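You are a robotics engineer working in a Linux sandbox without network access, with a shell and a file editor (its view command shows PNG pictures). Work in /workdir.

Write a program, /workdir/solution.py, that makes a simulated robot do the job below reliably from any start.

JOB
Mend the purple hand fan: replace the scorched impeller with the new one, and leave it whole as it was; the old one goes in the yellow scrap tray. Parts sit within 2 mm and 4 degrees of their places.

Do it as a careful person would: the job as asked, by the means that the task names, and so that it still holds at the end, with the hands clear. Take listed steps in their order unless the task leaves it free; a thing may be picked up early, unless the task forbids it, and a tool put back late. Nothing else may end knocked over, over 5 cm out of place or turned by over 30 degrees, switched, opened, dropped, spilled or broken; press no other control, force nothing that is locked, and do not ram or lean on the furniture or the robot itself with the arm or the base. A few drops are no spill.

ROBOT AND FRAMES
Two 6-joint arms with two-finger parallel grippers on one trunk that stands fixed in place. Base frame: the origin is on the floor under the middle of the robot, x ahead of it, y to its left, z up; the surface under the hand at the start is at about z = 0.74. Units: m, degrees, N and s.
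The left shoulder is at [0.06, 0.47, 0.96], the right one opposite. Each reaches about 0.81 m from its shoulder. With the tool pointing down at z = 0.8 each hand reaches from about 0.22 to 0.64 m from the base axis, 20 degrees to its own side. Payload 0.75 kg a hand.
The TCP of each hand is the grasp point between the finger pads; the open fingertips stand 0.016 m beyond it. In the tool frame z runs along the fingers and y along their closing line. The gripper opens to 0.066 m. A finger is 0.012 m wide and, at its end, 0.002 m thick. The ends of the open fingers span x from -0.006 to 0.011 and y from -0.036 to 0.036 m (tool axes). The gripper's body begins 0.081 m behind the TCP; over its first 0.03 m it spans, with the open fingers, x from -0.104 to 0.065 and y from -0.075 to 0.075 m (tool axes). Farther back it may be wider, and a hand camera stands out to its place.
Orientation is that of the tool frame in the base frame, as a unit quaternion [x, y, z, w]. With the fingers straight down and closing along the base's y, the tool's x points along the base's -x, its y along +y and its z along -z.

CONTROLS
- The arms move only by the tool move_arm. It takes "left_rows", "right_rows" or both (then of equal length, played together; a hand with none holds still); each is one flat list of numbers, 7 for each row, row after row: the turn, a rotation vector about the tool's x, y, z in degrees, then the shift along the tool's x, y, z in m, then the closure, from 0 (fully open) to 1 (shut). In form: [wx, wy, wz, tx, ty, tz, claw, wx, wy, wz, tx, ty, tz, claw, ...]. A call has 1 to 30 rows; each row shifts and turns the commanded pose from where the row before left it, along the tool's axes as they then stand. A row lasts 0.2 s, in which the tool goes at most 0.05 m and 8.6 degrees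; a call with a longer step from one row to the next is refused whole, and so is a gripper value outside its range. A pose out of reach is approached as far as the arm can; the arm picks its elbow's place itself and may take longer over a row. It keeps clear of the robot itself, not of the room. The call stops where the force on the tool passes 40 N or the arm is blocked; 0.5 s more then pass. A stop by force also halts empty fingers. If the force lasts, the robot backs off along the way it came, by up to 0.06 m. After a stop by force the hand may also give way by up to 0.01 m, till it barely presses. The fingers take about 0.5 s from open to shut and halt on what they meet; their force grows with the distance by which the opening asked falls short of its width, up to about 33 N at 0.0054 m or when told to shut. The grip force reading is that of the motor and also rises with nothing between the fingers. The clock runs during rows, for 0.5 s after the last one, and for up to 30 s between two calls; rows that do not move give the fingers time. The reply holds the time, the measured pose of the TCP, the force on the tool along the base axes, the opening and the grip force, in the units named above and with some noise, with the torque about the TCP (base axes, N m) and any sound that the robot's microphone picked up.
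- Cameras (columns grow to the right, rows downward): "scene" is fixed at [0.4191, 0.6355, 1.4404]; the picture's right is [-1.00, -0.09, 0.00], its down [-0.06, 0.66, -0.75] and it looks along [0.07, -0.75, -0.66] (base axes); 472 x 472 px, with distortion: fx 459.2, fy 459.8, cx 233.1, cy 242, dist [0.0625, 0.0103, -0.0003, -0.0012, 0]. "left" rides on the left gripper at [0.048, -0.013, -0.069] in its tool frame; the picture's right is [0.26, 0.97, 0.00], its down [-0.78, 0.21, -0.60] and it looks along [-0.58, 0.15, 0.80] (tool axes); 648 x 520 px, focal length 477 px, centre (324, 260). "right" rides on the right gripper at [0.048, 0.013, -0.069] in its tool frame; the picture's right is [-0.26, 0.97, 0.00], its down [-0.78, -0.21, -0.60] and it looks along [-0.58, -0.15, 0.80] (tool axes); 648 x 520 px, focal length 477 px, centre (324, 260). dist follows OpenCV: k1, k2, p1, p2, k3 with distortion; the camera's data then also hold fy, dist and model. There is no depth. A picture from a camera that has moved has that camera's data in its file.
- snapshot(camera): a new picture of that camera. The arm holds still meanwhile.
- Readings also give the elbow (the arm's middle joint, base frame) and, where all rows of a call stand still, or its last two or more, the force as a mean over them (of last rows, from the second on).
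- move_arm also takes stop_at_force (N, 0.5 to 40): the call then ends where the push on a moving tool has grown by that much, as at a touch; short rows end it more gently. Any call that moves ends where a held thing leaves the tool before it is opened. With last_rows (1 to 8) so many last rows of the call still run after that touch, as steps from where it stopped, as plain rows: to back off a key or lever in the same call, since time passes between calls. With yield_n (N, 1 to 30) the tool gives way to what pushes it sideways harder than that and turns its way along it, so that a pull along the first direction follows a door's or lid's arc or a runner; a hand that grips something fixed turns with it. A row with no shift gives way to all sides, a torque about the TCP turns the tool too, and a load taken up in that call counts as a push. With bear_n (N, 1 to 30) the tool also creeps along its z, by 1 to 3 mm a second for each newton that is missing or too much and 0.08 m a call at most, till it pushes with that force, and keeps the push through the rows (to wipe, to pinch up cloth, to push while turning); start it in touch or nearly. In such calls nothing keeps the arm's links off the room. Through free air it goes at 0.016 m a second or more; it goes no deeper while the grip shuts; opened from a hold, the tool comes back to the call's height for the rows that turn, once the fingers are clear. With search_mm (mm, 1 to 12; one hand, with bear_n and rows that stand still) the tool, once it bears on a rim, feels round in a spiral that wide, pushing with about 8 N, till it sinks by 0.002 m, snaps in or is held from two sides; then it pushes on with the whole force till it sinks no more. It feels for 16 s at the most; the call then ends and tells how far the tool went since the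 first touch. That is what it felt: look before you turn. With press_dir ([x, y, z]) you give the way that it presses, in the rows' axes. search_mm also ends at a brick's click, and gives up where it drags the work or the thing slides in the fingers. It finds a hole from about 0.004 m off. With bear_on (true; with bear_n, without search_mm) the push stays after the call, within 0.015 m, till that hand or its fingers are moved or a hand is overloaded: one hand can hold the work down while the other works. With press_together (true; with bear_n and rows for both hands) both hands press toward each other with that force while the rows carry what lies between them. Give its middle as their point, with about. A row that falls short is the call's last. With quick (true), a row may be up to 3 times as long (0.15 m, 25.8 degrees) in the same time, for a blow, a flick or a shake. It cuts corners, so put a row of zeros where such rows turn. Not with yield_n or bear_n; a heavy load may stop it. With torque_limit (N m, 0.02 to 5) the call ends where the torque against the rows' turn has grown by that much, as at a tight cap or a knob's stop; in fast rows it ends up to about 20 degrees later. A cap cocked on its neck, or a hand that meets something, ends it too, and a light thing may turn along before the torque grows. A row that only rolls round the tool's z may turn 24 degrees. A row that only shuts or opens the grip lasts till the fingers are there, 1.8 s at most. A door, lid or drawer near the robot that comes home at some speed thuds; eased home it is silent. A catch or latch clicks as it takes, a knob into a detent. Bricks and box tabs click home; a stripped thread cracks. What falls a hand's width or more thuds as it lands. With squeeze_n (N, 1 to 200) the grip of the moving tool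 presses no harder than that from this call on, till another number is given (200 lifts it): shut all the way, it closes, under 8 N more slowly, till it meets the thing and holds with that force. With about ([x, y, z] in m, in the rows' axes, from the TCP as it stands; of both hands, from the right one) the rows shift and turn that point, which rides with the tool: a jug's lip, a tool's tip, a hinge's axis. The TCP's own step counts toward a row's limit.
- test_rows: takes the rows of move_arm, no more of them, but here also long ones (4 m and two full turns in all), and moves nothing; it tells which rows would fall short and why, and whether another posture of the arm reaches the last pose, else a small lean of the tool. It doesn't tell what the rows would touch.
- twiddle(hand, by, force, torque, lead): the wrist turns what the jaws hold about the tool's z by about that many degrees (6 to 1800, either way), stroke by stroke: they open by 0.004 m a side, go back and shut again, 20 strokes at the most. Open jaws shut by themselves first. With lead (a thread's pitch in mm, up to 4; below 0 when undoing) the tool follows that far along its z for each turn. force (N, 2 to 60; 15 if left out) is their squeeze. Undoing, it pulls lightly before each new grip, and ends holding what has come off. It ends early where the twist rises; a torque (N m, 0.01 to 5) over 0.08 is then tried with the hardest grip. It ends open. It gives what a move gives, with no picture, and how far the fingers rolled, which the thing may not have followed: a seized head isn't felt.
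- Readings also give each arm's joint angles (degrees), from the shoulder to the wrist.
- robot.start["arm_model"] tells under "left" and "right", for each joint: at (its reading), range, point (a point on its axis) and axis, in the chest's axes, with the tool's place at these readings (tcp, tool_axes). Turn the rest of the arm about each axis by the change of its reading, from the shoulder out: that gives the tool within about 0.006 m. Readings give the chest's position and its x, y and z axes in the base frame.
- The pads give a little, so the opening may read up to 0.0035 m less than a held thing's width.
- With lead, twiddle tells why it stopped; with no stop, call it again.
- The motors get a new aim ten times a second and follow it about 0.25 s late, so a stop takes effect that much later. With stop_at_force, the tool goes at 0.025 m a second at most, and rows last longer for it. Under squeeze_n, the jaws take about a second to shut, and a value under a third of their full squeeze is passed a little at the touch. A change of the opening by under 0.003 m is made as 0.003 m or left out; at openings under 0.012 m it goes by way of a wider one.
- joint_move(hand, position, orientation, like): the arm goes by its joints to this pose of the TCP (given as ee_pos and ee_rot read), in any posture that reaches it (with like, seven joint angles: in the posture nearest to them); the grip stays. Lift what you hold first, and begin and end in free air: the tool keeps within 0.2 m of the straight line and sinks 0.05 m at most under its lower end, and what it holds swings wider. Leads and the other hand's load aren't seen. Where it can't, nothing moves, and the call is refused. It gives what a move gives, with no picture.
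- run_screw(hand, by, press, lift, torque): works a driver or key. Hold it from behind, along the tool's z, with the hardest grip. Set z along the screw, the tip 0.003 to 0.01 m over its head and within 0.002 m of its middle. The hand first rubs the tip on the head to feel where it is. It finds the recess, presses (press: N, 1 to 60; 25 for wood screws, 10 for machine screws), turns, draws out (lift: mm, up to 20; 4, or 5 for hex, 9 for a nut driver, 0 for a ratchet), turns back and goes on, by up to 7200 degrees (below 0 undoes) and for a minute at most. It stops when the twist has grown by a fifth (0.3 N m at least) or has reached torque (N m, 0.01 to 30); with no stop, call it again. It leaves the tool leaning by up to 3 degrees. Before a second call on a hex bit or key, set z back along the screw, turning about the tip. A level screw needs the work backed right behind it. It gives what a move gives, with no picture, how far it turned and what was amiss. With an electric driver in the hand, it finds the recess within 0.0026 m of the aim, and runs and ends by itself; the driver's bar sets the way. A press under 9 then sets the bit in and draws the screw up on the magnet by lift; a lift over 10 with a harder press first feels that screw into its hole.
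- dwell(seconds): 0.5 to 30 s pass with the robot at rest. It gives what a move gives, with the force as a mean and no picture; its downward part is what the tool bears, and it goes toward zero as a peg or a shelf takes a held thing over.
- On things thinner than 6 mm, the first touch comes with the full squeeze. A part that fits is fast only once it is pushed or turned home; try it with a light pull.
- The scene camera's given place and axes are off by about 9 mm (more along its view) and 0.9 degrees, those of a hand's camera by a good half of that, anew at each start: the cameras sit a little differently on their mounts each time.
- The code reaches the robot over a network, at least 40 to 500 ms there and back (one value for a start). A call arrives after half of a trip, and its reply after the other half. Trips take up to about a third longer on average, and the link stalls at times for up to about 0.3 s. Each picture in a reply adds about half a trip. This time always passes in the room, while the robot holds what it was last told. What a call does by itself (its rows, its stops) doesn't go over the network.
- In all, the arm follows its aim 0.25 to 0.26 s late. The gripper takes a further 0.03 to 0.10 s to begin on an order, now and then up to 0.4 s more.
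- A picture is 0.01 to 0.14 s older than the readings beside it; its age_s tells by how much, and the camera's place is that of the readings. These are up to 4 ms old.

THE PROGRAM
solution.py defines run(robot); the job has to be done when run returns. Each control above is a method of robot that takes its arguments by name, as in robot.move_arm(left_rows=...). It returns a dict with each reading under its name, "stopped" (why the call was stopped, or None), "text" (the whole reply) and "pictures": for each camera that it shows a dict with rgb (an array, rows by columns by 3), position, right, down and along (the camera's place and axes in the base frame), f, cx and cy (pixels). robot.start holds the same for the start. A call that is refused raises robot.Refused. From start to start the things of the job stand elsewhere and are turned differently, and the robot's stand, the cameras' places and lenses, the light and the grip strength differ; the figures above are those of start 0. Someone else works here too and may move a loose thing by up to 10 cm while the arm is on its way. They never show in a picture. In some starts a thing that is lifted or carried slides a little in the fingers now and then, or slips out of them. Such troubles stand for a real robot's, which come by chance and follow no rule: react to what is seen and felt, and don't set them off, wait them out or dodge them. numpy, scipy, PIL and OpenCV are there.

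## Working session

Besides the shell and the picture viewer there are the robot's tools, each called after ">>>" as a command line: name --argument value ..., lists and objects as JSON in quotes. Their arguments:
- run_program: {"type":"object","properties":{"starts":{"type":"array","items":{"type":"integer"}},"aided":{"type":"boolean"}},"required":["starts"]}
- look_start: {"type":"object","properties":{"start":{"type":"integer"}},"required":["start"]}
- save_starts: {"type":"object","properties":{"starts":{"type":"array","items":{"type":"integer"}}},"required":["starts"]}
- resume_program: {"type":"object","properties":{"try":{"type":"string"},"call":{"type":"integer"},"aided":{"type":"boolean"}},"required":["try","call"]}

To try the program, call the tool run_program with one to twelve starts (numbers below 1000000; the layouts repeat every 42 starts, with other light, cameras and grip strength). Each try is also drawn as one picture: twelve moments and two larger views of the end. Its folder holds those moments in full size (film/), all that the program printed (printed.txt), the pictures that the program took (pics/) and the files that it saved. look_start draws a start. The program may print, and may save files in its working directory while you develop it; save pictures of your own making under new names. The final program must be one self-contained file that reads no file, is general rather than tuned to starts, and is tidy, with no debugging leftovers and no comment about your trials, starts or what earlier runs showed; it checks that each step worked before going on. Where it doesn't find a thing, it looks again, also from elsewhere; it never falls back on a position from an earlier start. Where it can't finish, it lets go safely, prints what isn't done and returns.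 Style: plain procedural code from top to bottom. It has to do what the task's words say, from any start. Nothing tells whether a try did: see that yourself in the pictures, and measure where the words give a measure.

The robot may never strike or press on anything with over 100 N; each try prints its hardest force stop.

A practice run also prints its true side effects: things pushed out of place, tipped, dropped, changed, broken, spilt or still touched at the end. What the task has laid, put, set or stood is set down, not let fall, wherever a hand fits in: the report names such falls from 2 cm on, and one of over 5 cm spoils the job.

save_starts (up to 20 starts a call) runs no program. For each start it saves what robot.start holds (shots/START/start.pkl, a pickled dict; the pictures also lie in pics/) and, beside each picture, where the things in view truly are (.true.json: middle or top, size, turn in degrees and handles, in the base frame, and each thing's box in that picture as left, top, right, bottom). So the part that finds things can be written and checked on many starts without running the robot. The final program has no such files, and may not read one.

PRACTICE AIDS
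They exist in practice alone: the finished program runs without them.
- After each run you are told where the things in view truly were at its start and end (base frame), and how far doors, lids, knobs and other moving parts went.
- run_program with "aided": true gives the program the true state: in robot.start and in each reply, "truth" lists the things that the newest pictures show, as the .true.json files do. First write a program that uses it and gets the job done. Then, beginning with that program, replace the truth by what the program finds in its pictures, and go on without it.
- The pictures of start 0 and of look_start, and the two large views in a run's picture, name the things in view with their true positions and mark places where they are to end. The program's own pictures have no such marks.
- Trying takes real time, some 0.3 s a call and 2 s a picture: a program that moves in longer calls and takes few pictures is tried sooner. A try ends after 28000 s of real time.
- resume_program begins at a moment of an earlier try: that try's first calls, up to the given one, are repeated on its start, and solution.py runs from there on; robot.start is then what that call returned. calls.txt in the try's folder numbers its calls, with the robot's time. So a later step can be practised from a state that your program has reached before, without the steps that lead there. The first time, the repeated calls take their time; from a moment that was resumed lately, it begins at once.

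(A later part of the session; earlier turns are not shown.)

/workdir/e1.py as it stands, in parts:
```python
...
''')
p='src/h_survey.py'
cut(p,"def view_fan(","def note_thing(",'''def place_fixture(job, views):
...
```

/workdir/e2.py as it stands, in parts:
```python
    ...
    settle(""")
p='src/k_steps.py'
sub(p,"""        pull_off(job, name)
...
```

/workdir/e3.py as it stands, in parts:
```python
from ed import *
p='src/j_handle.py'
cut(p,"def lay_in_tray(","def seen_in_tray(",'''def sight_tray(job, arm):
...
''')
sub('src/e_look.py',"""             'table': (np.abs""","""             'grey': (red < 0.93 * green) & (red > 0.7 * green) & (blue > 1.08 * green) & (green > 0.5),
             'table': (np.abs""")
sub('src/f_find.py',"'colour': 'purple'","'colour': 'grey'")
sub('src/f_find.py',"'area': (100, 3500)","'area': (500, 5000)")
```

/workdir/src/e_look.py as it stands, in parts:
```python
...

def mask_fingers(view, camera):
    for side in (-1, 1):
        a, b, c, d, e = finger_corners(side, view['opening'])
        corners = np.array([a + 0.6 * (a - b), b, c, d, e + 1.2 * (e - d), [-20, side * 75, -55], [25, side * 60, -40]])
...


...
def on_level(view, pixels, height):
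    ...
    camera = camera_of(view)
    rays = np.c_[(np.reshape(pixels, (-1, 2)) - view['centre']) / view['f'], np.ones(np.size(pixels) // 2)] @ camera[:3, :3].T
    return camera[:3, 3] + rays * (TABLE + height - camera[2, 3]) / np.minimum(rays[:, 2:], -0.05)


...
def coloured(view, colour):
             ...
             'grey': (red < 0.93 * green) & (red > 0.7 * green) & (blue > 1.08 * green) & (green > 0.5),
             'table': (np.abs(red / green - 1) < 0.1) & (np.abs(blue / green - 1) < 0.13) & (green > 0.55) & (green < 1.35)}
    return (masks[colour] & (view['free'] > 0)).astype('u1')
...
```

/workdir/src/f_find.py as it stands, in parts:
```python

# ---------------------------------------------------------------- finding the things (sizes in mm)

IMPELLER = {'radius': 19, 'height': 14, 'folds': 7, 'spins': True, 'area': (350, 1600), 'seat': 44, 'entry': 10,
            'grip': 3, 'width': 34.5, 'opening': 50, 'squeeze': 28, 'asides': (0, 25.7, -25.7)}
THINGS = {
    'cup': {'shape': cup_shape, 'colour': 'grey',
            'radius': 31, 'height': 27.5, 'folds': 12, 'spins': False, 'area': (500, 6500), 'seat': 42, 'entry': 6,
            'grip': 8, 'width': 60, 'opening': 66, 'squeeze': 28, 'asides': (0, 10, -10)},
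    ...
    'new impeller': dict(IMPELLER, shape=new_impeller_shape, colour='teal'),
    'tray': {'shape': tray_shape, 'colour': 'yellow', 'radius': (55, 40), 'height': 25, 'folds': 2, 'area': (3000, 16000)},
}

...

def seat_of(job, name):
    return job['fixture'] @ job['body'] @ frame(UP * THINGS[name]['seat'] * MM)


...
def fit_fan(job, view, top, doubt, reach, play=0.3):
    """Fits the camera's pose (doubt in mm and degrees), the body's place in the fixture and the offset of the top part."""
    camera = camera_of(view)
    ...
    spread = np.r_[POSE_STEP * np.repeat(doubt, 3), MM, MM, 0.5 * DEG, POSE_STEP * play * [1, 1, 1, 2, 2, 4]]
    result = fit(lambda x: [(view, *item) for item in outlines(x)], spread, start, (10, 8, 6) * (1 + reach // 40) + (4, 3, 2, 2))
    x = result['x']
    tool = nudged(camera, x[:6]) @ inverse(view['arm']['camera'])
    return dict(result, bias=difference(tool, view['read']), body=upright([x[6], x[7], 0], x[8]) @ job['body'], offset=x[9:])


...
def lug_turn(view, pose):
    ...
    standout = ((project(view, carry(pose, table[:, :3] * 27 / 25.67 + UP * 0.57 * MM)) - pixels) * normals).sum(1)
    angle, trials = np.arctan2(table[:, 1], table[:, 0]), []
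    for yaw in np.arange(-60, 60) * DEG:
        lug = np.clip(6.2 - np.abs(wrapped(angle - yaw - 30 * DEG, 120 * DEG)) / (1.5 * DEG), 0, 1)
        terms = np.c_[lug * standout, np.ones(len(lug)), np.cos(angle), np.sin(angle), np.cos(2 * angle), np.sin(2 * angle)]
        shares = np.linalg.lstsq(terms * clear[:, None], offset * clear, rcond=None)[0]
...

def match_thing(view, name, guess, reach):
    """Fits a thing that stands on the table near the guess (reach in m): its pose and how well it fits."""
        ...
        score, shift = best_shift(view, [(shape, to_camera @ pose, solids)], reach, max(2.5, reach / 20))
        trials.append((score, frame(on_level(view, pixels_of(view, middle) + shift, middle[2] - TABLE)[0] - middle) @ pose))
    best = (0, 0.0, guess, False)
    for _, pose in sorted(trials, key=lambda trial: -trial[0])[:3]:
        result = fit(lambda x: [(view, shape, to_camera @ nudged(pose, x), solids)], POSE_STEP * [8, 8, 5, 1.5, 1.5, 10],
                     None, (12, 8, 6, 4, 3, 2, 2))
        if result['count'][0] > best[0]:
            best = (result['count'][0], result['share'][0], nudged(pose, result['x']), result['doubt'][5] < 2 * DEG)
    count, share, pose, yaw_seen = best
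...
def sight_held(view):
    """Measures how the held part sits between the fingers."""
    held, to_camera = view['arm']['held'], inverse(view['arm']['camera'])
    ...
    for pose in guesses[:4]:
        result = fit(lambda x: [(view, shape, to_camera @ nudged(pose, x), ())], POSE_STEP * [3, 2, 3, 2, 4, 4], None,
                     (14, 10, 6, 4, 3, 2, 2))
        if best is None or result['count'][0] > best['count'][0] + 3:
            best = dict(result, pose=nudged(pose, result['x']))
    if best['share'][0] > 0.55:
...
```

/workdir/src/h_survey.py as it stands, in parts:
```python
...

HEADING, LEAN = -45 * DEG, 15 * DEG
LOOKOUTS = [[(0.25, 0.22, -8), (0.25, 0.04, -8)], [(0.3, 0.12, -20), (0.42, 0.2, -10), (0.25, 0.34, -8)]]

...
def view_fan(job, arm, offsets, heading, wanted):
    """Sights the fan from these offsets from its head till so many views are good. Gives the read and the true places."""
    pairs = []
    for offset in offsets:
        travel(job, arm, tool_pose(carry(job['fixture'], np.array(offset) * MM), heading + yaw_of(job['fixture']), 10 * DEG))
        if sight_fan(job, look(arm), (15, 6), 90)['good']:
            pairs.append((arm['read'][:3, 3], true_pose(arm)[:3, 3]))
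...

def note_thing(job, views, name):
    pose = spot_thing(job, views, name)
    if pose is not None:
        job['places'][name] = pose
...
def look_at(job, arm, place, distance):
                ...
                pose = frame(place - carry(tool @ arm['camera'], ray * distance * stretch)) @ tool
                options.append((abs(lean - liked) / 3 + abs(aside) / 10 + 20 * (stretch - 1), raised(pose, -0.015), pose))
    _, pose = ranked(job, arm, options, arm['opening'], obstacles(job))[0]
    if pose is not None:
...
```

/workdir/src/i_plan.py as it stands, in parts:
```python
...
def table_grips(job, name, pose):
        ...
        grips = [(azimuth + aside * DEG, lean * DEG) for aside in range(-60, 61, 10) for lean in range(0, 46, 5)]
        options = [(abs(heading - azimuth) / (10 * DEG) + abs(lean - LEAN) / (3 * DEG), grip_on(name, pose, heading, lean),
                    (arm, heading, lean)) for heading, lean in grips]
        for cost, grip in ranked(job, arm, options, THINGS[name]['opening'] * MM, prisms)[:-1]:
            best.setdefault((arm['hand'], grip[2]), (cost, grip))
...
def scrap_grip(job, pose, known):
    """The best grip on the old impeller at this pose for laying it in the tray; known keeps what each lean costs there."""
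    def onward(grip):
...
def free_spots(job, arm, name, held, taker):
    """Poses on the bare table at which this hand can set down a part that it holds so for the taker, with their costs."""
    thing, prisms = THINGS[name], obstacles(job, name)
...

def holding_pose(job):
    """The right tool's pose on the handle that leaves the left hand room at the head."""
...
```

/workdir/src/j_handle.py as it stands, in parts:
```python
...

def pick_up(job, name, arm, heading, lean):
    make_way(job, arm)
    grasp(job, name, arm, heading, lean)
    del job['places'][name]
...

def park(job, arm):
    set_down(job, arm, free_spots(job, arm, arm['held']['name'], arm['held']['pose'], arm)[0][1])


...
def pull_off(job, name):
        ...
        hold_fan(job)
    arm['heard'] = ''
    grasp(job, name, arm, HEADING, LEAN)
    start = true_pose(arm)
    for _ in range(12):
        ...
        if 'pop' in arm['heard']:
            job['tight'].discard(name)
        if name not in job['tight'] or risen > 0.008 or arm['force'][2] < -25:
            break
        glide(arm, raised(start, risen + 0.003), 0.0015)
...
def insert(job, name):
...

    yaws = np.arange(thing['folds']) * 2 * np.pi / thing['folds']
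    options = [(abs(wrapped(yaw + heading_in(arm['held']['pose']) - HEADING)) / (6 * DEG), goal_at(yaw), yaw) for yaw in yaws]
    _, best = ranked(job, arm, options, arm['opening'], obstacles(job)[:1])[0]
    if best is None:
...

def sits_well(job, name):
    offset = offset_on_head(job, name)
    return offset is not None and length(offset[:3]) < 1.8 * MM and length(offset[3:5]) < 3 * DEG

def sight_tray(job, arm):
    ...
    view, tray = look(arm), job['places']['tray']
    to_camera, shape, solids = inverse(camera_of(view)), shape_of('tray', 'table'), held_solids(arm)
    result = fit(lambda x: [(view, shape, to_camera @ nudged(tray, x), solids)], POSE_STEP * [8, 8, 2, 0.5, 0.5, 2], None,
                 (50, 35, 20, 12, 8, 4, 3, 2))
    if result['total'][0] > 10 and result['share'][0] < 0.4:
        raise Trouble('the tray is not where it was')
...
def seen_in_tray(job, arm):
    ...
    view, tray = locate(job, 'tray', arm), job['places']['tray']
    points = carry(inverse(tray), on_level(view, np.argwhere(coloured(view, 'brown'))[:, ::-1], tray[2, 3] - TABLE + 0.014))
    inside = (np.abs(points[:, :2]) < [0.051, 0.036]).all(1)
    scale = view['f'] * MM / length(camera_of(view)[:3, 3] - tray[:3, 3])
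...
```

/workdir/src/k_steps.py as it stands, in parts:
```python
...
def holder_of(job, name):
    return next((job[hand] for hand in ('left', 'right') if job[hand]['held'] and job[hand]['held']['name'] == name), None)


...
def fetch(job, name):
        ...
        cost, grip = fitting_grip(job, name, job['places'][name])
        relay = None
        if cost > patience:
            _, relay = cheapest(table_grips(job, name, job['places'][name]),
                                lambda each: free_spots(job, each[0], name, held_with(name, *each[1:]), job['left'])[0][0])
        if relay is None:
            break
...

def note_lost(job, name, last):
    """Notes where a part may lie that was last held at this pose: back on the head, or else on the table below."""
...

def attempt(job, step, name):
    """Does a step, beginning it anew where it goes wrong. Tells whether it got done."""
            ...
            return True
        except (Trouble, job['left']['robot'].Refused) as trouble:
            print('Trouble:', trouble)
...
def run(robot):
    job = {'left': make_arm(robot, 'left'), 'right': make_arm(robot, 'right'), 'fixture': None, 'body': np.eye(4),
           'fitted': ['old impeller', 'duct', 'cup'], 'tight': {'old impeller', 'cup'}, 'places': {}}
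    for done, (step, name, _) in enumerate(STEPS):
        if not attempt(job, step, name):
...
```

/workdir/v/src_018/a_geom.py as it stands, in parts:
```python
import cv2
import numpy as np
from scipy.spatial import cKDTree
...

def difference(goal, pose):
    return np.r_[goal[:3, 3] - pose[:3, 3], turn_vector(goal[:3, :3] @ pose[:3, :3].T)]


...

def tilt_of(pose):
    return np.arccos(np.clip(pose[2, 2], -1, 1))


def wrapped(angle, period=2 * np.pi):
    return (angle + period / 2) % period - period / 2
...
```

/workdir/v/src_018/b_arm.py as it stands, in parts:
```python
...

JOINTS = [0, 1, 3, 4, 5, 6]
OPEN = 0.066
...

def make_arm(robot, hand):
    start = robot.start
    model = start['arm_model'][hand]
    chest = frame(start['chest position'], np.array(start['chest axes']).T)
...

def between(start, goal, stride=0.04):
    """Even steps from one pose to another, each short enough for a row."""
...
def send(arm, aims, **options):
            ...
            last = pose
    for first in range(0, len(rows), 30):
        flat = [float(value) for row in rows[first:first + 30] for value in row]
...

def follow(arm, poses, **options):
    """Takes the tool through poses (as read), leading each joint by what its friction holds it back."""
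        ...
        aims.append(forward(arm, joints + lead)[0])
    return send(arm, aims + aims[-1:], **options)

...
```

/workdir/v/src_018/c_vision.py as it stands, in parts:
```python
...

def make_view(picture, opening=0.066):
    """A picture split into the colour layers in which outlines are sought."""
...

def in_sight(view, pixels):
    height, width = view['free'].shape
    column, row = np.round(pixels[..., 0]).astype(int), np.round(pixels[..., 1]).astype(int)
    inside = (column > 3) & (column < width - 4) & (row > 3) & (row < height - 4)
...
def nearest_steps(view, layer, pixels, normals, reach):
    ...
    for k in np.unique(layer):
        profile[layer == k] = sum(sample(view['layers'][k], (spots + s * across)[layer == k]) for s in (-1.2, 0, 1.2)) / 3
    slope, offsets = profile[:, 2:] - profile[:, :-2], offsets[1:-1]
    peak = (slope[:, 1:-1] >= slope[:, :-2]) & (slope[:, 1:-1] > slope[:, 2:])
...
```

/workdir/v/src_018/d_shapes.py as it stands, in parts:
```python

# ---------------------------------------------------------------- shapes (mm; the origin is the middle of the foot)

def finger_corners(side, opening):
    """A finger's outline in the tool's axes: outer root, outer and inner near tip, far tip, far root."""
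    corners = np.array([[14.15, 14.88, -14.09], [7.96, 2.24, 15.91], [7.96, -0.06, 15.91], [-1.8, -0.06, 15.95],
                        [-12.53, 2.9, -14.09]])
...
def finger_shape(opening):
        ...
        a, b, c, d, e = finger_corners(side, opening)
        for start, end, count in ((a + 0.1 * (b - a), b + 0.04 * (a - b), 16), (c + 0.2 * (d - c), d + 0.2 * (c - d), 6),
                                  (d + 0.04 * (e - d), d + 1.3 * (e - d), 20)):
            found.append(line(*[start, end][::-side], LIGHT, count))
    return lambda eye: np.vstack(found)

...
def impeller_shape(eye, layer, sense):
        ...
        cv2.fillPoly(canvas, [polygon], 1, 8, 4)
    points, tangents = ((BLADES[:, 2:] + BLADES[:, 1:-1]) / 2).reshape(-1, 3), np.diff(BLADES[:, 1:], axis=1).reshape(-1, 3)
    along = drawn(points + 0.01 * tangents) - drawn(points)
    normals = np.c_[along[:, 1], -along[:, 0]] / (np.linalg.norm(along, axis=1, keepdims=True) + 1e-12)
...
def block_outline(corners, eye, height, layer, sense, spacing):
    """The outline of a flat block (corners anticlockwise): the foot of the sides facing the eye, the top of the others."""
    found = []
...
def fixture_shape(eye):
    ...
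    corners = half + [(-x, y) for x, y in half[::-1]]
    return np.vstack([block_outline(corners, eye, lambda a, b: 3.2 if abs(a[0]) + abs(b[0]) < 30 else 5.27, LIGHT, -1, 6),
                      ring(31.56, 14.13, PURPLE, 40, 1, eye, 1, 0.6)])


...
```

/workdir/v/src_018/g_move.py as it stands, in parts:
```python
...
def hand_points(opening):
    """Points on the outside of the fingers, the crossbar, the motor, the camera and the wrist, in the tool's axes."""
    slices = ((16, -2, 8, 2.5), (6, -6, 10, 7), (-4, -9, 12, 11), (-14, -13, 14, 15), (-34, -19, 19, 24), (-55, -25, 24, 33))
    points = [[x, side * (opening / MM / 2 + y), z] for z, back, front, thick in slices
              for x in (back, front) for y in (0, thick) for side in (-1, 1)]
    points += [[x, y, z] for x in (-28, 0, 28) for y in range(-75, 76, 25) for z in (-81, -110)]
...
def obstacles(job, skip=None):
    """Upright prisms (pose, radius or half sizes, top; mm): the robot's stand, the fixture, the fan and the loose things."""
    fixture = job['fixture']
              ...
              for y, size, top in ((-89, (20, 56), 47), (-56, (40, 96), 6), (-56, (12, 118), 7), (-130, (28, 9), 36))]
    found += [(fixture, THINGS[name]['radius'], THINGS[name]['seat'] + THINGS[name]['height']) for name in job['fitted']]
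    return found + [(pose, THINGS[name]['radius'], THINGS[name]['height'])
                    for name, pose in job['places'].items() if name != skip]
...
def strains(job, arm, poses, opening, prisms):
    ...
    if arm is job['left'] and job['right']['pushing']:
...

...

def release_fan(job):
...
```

```bash
cd /workdir && rm -rf v/src_021 && cp -r src v/src_021 && cat > e4.py <<'EOF'
from ed import *
# ---- a_geom
p='src/a_geom.py'
sub(p,"import cv2\n",'''"""Mends the hand fan: cup, duct and scorched impeller come off; new impeller, duct and cup go on.

The right hand holds the fan down while the left pulls the tight parts off, and it fetches what the left cannot reach.
The readings of the soft arms are some millimetres and degrees off, so each grip and each insertion is aligned by
fitting the outlines of the parts to a picture from the hand's camera.

Poses are 4 x 4 matrices in the base frame, in m and rad; plain numbers for the sizes of things are in mm.
A tool's pose "as read" is what its arm reports; its "true" pose is that corrected by the arm's bias.
"""
import cv2
''')
sub(p,'''def tilt_of(pose):
    return np.arccos(np.clip(pose[2, 2], -1, 1))


''','')
sub(p,'''def difference(goal, pose):
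''','''def difference(goal, pose):
    """The change by which the pose has to be nudged to reach the goal."""
''')
# ---- b_arm
p='src/b_arm.py'
cut(p,"JOINTS = [","def make_arm(",'''JOINTS = [0, 1, 3, 4, 5, 6]                                             # the readings that belong to moving joints
OPEN = 0.066
LAG_RISING = np.array([0.25, 0.28, 0.42, 0.1, -0.1, 0.1]) * DEG         # how far friction keeps a joint from its aim
LAG_FALLING = np.array([-0.2, -1.15, -0.28, 0.0, -0.15, -0.1]) * DEG
LEAD_GAIN = np.array([2.5, 5.0, 2.0, 0.5, 0.0, 0.5])                    # how fast that lag swings over on a reversal
STIFFNESS = np.array([43.0, 265.0, 227.0, 20.0, 37.0, 10.0])            # N m / rad


''')
sub(p,"def make_arm(robot, hand):\n",'def make_arm(robot, hand):\n    """All that is kept about an arm: its joints\' axes, its camera, its latest readings and what it holds."""\n')
cut(p,"def between(","    for first in range",'''def between(start, goal, stride=0.04, swing=6.5 * DEG):
    """Even steps from one pose to another, none longer than the stride or turning by more than the swing."""
    change = difference(goal, start)
    count = int(max(1, np.ceil(length(change[:3]) / stride), np.ceil(length(change[3:]) / swing)))
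    return [nudged(start, change * (k + 1) / count) for k in range(count)]


def send(arm, aims, **options):
    """Commands a run of poses. Tells whether all of them were played."""
    rows, last = [], arm['aim']
    for aim in aims:
        for pose in between(last, aim, 0.049, 8.4 * DEG):
            step = inverse(last) @ pose
            rows.append([*(turn_vector(step[:3, :3]) / DEG), *step[:3, 3], arm['claw']])
            last = pose
''')
sub(p,"def follow(arm, poses, **options):","def follow(arm, poses):")
sub(p,"return send(arm, aims + aims[-1:], **options)","return send(arm, aims + aims[-1:])")
# ---- c_vision
p='src/c_vision.py'
sub(p,"""        profile[layer == k] = sum(sample(view['layers'][k], (spots + s * across)[layer == k]) for s in (-1.2, 0, 1.2)) / 3
""","""        strips = [sample(view['layers'][k], (spots + aside * across)[layer == k]) for aside in (-1.2, 0, 1.2)]
        profile[layer == k] = np.mean(strips, axis=0)
""")
sub(p,"def in_sight(view, pixels):\n",'def in_sight(view, pixels):\n    """Which pixels lie inside the picture and are not covered by the fingers."""\n')
sub(p,"def make_view(picture, opening=0.066):","def make_view(picture, opening=OPEN):")
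# ---- d_shapes
p='src/d_shapes.py'
sub(p,"""# ---------------------------------------------------------------- shapes (mm; the origin is the middle of the foot)
""","""
# ---------------------------------------------------------------- shapes
# A shape gives the edge samples that show from an eye in the thing's own axes (mm, from the middle of its foot).
# Some edges depend on the thing's place: on the 'fan', on the 'table' or in the 'hand'.
""")
sub(p,"""        for start, end, count in ((a + 0.1 * (b - a), b + 0.04 * (a - b), 16), (c + 0.2 * (d - c), d + 0.2 * (c - d), 6),
                                  (d + 0.04 * (e - d), d + 1.3 * (e - d), 20)):
            found.append(line(*[start, end][::-side], LIGHT, count))
""","""        for one, other, first, last, count in ((a, b, 0.1, 0.96, 16), (c, d, 0.2, 0.8, 6), (d, e, 0.04, 1.3, 20)):
            ends = [one + share * (other - one) for share in (first, last)]
            found.append(line(*ends[::-side], LIGHT, count))
""")
sub(p,"""    points, tangents = ((BLADES[:, 2:] + BLADES[:, 1:-1]) / 2).reshape(-1, 3), np.diff(BLADES[:, 1:], axis=1).reshape(-1, 3)
""","""    points = ((BLADES[:, 2:] + BLADES[:, 1:-1]) / 2).reshape(-1, 3)
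    tangents = np.diff(BLADES[:, 1:], axis=1).reshape(-1, 3)
""")
sub(p,'"""The outline of a flat block (corners anticlockwise): the foot of the sides facing the eye, the top of the others."""','"""A flat block\'s outline (corners anticlockwise): the foot of the sides facing the eye, the top of the rest."""')
sub(p,"""    return np.vstack([block_outline(corners, eye, lambda a, b: 3.2 if abs(a[0]) + abs(b[0]) < 30 else 5.27, LIGHT, -1, 6),
                      ring(31.56, 14.13, PURPLE, 40, 1, eye, 1, 0.6)])
""","""    plate = block_outline(corners, eye, lambda a, b: 3.2 if abs(a[0]) + abs(b[0]) < 30 else 5.27, LIGHT, -1, 6)
    return np.vstack([plate, ring(31.56, 14.13, PURPLE, 40, 1, eye, 1, 0.6)])
""")
# ---- e_look
p='src/e_look.py'
sub(p,"""    rays = np.c_[(np.reshape(pixels, (-1, 2)) - view['centre']) / view['f'], np.ones(np.size(pixels) // 2)] @ camera[:3, :3].T
""","""    slants = (np.reshape(pixels, (-1, 2)) - view['centre']) / view['f']
    rays = np.c_[slants, np.ones(len(slants))] @ camera[:3, :3].T
""")
sub(p,"(np.abs(red / green - 1) < 0.1) & (np.abs(blue / green - 1) < 0.13) & (green > 0.55) & (green < 1.35)}","(np.abs(red / green - 1) < 0.1) & (np.abs(blue / green - 1) < 0.13) & (np.abs(green - 0.95) < 0.4)}")
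sub(p,"def mask_fingers(view, camera):\n",'def mask_fingers(view, camera):\n    """Marks the pixels that the fingers cover."""\n')
# ---- f_find
p='src/f_find.py'
sub(p,"""# ---------------------------------------------------------------- finding the things (sizes in mm)

""","""# ---------------------------------------------------------------- finding the things
# folds: how often a thing looks the same in one turn; spins: whether any of these turns is its proper one;
# area: the size of its patch of colour; seat: the height of its foot on the fan; entry: the height above the seat
# from which it has to be aligned; grip: the height of the fingertips above its foot; width: the opening when it is
# held; asides: how far (degrees) the hand may stand turned from its usual heading when it seats the part.

""")
sub(p,"""    'tray': {'shape': tray_shape, 'colour': 'yellow', 'radius'""","""    'tray': {'shape': tray_shape, 'colour': 'yellow',
             'radius'""")
sub(p,'''"""Fits the camera's pose (doubt in mm and degrees), the body's place in the fixture and the offset of the top part."""''','''"""Fits the camera's pose (doubt in mm and degrees), the body's place in the fixture and the top part's offset."""''')
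sub(p,"""    result = fit(lambda x: [(view, *item) for item in outlines(x)], spread, start, (10, 8, 6) * (1 + reach // 40) + (4, 3, 2, 2))
""","""    reaches = (10, 8, 6) * (1 + reach // 40) + (4, 3, 2, 2)
    result = fit(lambda x: [(view, *item) for item in outlines(x)], spread, start, reaches)
""")
sub(p,"""    return dict(result, bias=difference(tool, view['read']), body=upright([x[6], x[7], 0], x[8]) @ job['body'], offset=x[9:])
""","""    body = upright([x[6], x[7], 0], x[8]) @ job['body']
    return dict(result, bias=difference(tool, view['read']), body=body, offset=x[9:])
""")
sub(p,"""    angle, trials = np.arctan2(table[:, 1], table[:, 0]), []
""","""    angle, trials = np.arctan2(table[:, 1], table[:, 0]), []
    smooth = np.c_[np.ones(len(angle)), np.cos(angle), np.sin(angle), np.cos(2 * angle), np.sin(2 * angle)]
""")
sub(p,"np.c_[lug * standout, np.ones(len(lug)), np.cos(angle), np.sin(angle), np.cos(2 * angle), np.sin(2 * angle)]","np.c_[lug * standout, smooth]")
sub(p,"""        trials.append((score, frame(on_level(view, pixels_of(view, middle) + shift, middle[2] - TABLE)[0] - middle) @ pose))
""","""        shifted = on_level(view, pixels_of(view, middle) + shift, middle[2] - TABLE)[0]
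        trials.append((score, frame(shifted - middle) @ pose))
""")
sub(p,"""        result = fit(lambda x: [(view, shape, to_camera @ nudged(pose, x), solids)], POSE_STEP * [8, 8, 5, 1.5, 1.5, 10],
                     None, (12, 8, 6, 4, 3, 2, 2))
""","""        result = fit_shape(view, shape, to_camera, pose, [8, 8, 5, 1.5, 1.5, 10], (12, 8, 6), solids)
""")
sub(p,"result['share'][0], nudged(pose, result['x']), result['doubt']","result['share'][0], result['pose'], result['doubt']")
sub(p,"def match_thing(",'''def fit_shape(view, shape, to_camera, pose, doubt, reaches, solids=()):
    """Fits one shape, starting from a pose with this doubt (mm and degrees). Gives the fit with the pose found."""
    result = fit(lambda x: [(view, shape, to_camera @ nudged(pose, x), solids)], POSE_STEP * doubt, None,
                 reaches + (4, 3, 2, 2))
    return dict(result, pose=nudged(pose, result['x']))


def match_thing(''')
sub(p,"""        result = fit(lambda x: [(view, shape, to_camera @ nudged(pose, x), ())], POSE_STEP * [3, 2, 3, 2, 4, 4], None,
                     (14, 10, 6, 4, 3, 2, 2))
""","""        result = fit_shape(view, shape, to_camera, pose, [3, 2, 3, 2, 4, 4], (14, 10, 6))
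""")
sub(p,"best = dict(result, pose=nudged(pose, result['x']))","best = result")
sub(p,"def seat_of(job, name):\n",'def seat_of(job, name):\n    """The pose in which a part belongs on the fan."""\n')
sub(p,'"""Measures how the held part sits between the fingers."""','"""Measures how the held part sits between the fingers. Tells whether it is seen there."""')
# ---- g_move
p='src/g_move.py'
sub(p,"""    slices = ((16, -2, 8, 2.5), (6, -6, 10, 7), (-4, -9, 12, 11), (-14, -13, 14, 15), (-34, -19, 19, 24), (-55, -25, 24, 33))
""","""    slices = ((16, -2, 8, 2.5), (6, -6, 10, 7), (-4, -9, 12, 11),
              (-14, -13, 14, 15), (-34, -19, 19, 24), (-55, -25, 24, 33))
""")
sub(p,'''"""Upright prisms (pose, radius or half sizes, top; mm): the robot's stand, the fixture, the fan and the loose things."""''','''"""Upright prisms (pose, radius or half sizes, top): the robot's stand, the fixture, the fan and loose things."""''')
sub(p,"""    found += [(fixture, THINGS[name]['radius'], THINGS[name]['seat'] + THINGS[name]['height']) for name in job['fitted']]
""","""    found += [(fixture, thing['radius'], thing['seat'] + thing['height']) for thing in map(THINGS.get, job['fitted'])]
""")
sub(p,"""        room[near] = np.minimum(room[near], distance_between(points, carry(true_pose(job['right']), hand_points(0))) - 15)
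""","""        other_hand = carry(true_pose(job['right']), hand_points(0))
        room[near] = np.minimum(room[near], distance_between(points, other_hand) - 15)
""")
sub(p,'"""Of options (cost, pose of the tool, choice) the possible ones as (cost, choice), by their cost with the strain."""','"""Sorts options (cost, pose of the tool, choice) by cost plus strain as (cost, choice); the last one is None."""')
sub(p,'"""Goes down by these heights above the goal (mm) till something bears the hand. Gives the height of that, or None."""','"""Goes down by these heights above the goal (mm) till something bears the hand. Gives that height, or None."""')
sub(p,"def release_fan(job):\n",'def release_fan(job):\n    """Takes the right hand off the handle, if it is holding the fan down."""\n')
# ---- h_survey
p='src/h_survey.py'
sub(p,"HEADING, LEAN = -45 * DEG, 15 * DEG\n","HEADING, LEAN = -45 * DEG, 15 * DEG     # how the left hand stands at the fan's head, in the fixture's axes\n")
sub(p,'"""Sights the fan from these offsets from its head till so many views are good. Gives the read and the true places."""','"""Sights the fan from offsets from its head till so many views are good. Gives their read and true places."""')
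sub(p,"""        travel(job, arm, tool_pose(carry(job['fixture'], np.array(offset) * MM), heading + yaw_of(job['fixture']), 10 * DEG))
""","""        travel(job, arm, job['fixture'] @ tool_pose(np.array(offset) * MM, heading, 10 * DEG))
""")
sub(p,"""                options.append((abs(lean - liked) / 3 + abs(aside) / 10 + 20 * (stretch - 1), raised(pose, -0.015), pose))
""","""                cost = abs(lean - liked) / 3 + abs(aside) / 10 + 20 * (stretch - 1)
                options.append((cost, raised(pose, -0.015), pose))
""")
sub(p,"def note_thing(job, views, name):\n",'def note_thing(job, views, name):\n    """Notes where a loose thing is, if the views show it. Tells whether they do."""\n')
# ---- i_plan
p='src/i_plan.py'
sub(p,"""        options = [(abs(heading - azimuth) / (10 * DEG) + abs(lean - LEAN) / (3 * DEG), grip_on(name, pose, heading, lean),
                    (arm, heading, lean)) for heading, lean in grips]
""","""        options = [(abs(heading - azimuth) / (10 * DEG) + abs(lean - LEAN) / (3 * DEG),
                    grip_on(name, pose, heading, lean), (arm, heading, lean)) for heading, lean in grips]
""")
sub(p,'"""The best grip on the old impeller at this pose for laying it in the tray; known keeps what each lean costs there."""','"""The best grip on the old impeller at this pose for laying it in the tray; known keeps the costs at the tray."""')
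sub(p,'"""Poses on the bare table at which this hand can set down a part that it holds so for the taker, with their costs."""','"""Poses on the bare table, with their costs, where a hand that holds a part so can leave it for the taker."""')
sub(p,"def holding_pose(job):",'''def relay_grip(job, name, pose):
    """The best grip of either hand on a part at this pose for bringing it nearer to the left hand, or None."""
    def onward(grip):
        arm, heading, lean = grip
        return free_spots(job, arm, name, held_with(name, heading, lean), job['left'])[0][0]

    return cheapest(table_grips(job, name, pose), onward)[1]


def holding_pose(job):''')
# ---- j_handle
p='src/j_handle.py'
sub(p,"""    arm['heard'] = ''
    grasp(job, name, arm, HEADING, LEAN)
""","""    grasp(job, name, arm, HEADING, LEAN)
""")
sub(p,"""            job['tight'].discard(name)
""","""            job['tight'].discard(name)
            arm['heard'] = ''
""")
sub(p,"""    yaws = np.arange(thing['folds']) * 2 * np.pi / thing['folds']
    options = [(abs(wrapped(yaw + heading_in(arm['held']['pose']) - HEADING)) / (6 * DEG), goal_at(yaw), yaw) for yaw in yaws]
""","""    yaws, heading = np.arange(thing['folds']) * 2 * np.pi / thing['folds'], heading_in(arm['held']['pose'])
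    options = [(abs(wrapped(yaw + heading - HEADING)) / (6 * DEG), goal_at(yaw), yaw) for yaw in yaws]
""")
sub(p,"""    to_camera, shape, solids = inverse(camera_of(view)), shape_of('tray', 'table'), held_solids(arm)
    result = fit(lambda x: [(view, shape, to_camera @ nudged(tray, x), solids)], POSE_STEP * [8, 8, 2, 0.5, 0.5, 2], None,
                 (50, 35, 20, 12, 8, 4, 3, 2))
""","""    result = fit_shape(view, shape_of('tray', 'table'), inverse(camera_of(view)), tray, [8, 8, 2, 0.5, 0.5, 2],
                       (50, 35, 20, 12, 8), held_solids(arm))
""")
sub(p,"""    points = carry(inverse(tray), on_level(view, np.argwhere(coloured(view, 'brown'))[:, ::-1], tray[2, 3] - TABLE + 0.014))
""","""    pixels = np.argwhere(coloured(view, 'brown'))[:, ::-1]
    points = carry(inverse(tray), on_level(view, pixels, tray[2, 3] - TABLE + 0.014))
""")
sub(p,"def pick_up(job, name, arm, heading, lean):\n",'def pick_up(job, name, arm, heading, lean):\n    """Lifts a part off the table."""\n')
sub(p,"def park(job, arm):\n",'def park(job, arm):\n    """Stands the held part on a free spot near the fan."""\n')
sub(p,"def sits_well(job, name):\n",'def sits_well(job, name):\n    """Looks whether the uppermost part is in its place on the head."""\n')
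# ---- k_steps
p='src/k_steps.py'
sub(p,"""    return next((job[hand] for hand in ('left', 'right') if job[hand]['held'] and job[hand]['held']['name'] == name), None)
""","""    return next((arm for arm in (job['left'], job['right']) if arm['held'] and arm['held']['name'] == name), None)
""")
sub(p,"""        relay = None
        if cost > patience:
            _, relay = cheapest(table_grips(job, name, job['places'][name]),
                                lambda each: free_spots(job, each[0], name, held_with(name, *each[1:]), job['left'])[0][0])
""","""        relay = relay_grip(job, name, job['places'][name]) if cost > patience else None
""")
cut(p,"def note_lost(","def attempt(",'''def free_hand(job, arm, name):
    """Ends a hand's push, lets go of a part that is lost or on the fan, and lifts the hand clear."""
    if arm['pushing']:
        push(arm, 0.0)
    pose = true_pose(arm)
    if slipped(arm) and name not in job['fitted']:
        last = pose @ arm['held']['pose']
        job['places'][name] = upright([*last[:2, 3], TABLE], yaw_of(last))
    if slipped(arm) or name in job['fitted']:
        arm['held'] = None
    if not arm['held'] and arm is job['left'] and name in THINGS:
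        set_opening(arm, max(THINGS[name]['opening'] * MM, arm['opening']))
    if pose[2, 3] < TABLE + 0.11:
        glide(arm, raised(pose, TABLE + 0.11 - pose[2, 3]), 0.006)
    if not arm['held']:
        set_opening(arm, OPEN)


def recover(job, name):
    """After a step went wrong: frees the hands, and looks whether a part lost near the head has fallen back on it."""
    free_hand(job, job['left'], name)
    if not job['right']['pushing']:
        free_hand(job, job['right'], name)
    if name in job['places'] and length((job['places'][name] - job['fixture'])[:2, 3]) < 0.05:
        make_way(job, job['left'])
        if offset_on_head(dict(job, fitted=job['fitted'] + [name]), name) is not None:
            job['fitted'].append(name)
            del job['places'][name]


''')
sub(p,"job['left']['robot'].Refused","job['robot'].Refused")
sub(p,"""    job = {'left': make_arm(robot, 'left'), 'right': make_arm(robot, 'right'), 'fixture': None, 'body': np.eye(4),
           'fitted': ['old impeller', 'duct', 'cup'], 'tight': {'old impeller', 'cup'}, 'places': {}}
""","""    job = {'robot': robot, 'left': make_arm(robot, 'left'), 'right': make_arm(robot, 'right'),
           'fixture': None,                                 # the pose of the fixture in which the fan lies
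           'body': np.eye(4),                               # the fan's pose in it
           'fitted': ['old impeller', 'duct', 'cup'],       # the parts on the head, from the bottom up
           'tight': {'old impeller', 'cup'},                # those that are snapped in
           'places': {}}                                    # the poses of the loose things on the table
""")
sub('x_dev.py',"def short(p):","def tilt_of(p): return np.arccos(np.clip(p[2,2],-1,1))\ndef short(p):")
sub('x_dev.py',"if k not in('left','right','bare')})","if k not in('left','right','bare','robot')})")
sub('x_dev.py',"if k in('left','right') else v) for k,v in JOB.items()})","if k in('left','right') else v) for k,v in JOB.items() if k!='robot'})")
sub('x_dev.py',"    for h in('left','right'): JOB[h].update","    JOB['robot']=robot\n    for h in('left','right'): JOB[h].update")
sub('x_dev.py',"LOG[view['n']-1]['fits'].append((traceback.extract_stack()[-2].name,","LOG[view['n']-1]['fits'].append((traceback.extract_stack()[-2].name+traceback.extract_stack()[-3].name,")
EOF
python e4.py && ./build.sh && awk 'length>120' solution.py; grep -n -B3 -A1 '^# ------' solution.py | grep -c '^[0-9]*-$'; python - <<'EOF'
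import re
L=open('/workdir/solution.py').read().split('\n')
for i,l in enumerate(L):
    if l.startswith('# ------'): print(i+1,repr(L[i-3][:20]),repr(L[i-2]),repr(L[i-1]),l[66:])
EOF
```

```text
             'table': (np.abs(red / green - 1) < 0.1) & (np.abs(blue / green - 1) < 0.13) & (np.abs(green - 0.95) < 0.4)}
30
25 '    """A step that c' '' ''  poses
89 '    return frame(pla' '' ''  arms
227 "    aim, arm['pushin" "    return send(arm, between(arm['aim'], aim, 0.003) + [aim] * 2)" ''  fitting outlines to pictures
407 '' '' ''  shapes
535 'def tray_shape(eye, ' '    return block_outline([(-55, -40), (55, -40), (55, 40), (-55, 40)], eye, lambda a, b: 25, YELLOW, 1, 3)' ''  looking
659 '    return cv2.dista' '' ''  finding the things
852 "    return best['sha" '' ''  moving among the things
1036 '    go_home(job, job' '' ''  surveying the table
1191 "    raise Trouble('t" '' ''  choosing grips and places
1312 '    return pose' '' ''  handling the parts
1556 '    return inside.su' '' ''  the steps of the job
```

```bash
cd /workdir && ls && cat build.sh && wc -l src/*.py && awk 'length>120{print FILENAME": "FNR": "length}' src/*.py
```

```text
P.pkl
Q.pkl
Vimp.pkl
X.pkl
__pycache__
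ba.py
bi.py
bi2.py
blob.py
build.sh
dev.py
e1.py
e2.py
e3.py
e4.py
ed.py
fing_ba.py
kin.py
mont.py
pics
plot.py
pr.sh
runs
shots
sl.py
sm.py
solution.py
src
start0
t1.py
t10.py
t11.py
t12.py
t13.py
t14.py
t15.py
t16.py
t17.py
t18.py
t19.py
t2.py
t20.py
t21.py
t22.py
t23.py
t3.py
t4.py
t5.py
t6.py
t7.py
t8.py
t9.py
v
vw.py
x1.py
x2.py
x3.py
x4.py
x5.py
x_blob.py
x_common.py
x_dev.py
x_inj.py
#!/bin/bash
cd /workdir; cat src/[a-y]_*.py "$@" > solution.py; python3 -m py_compile solution.py
   87 src/a_geom.py
  138 src/b_arm.py
  179 src/c_vision.py
  129 src/d_shapes.py
  123 src/e_look.py
  193 src/f_find.py
  184 src/g_move.py
  155 src/h_survey.py
  121 src/i_plan.py
  244 src/j_handle.py
  168 src/k_steps.py
 1721 total
src/e_look.py: 94: 121
```

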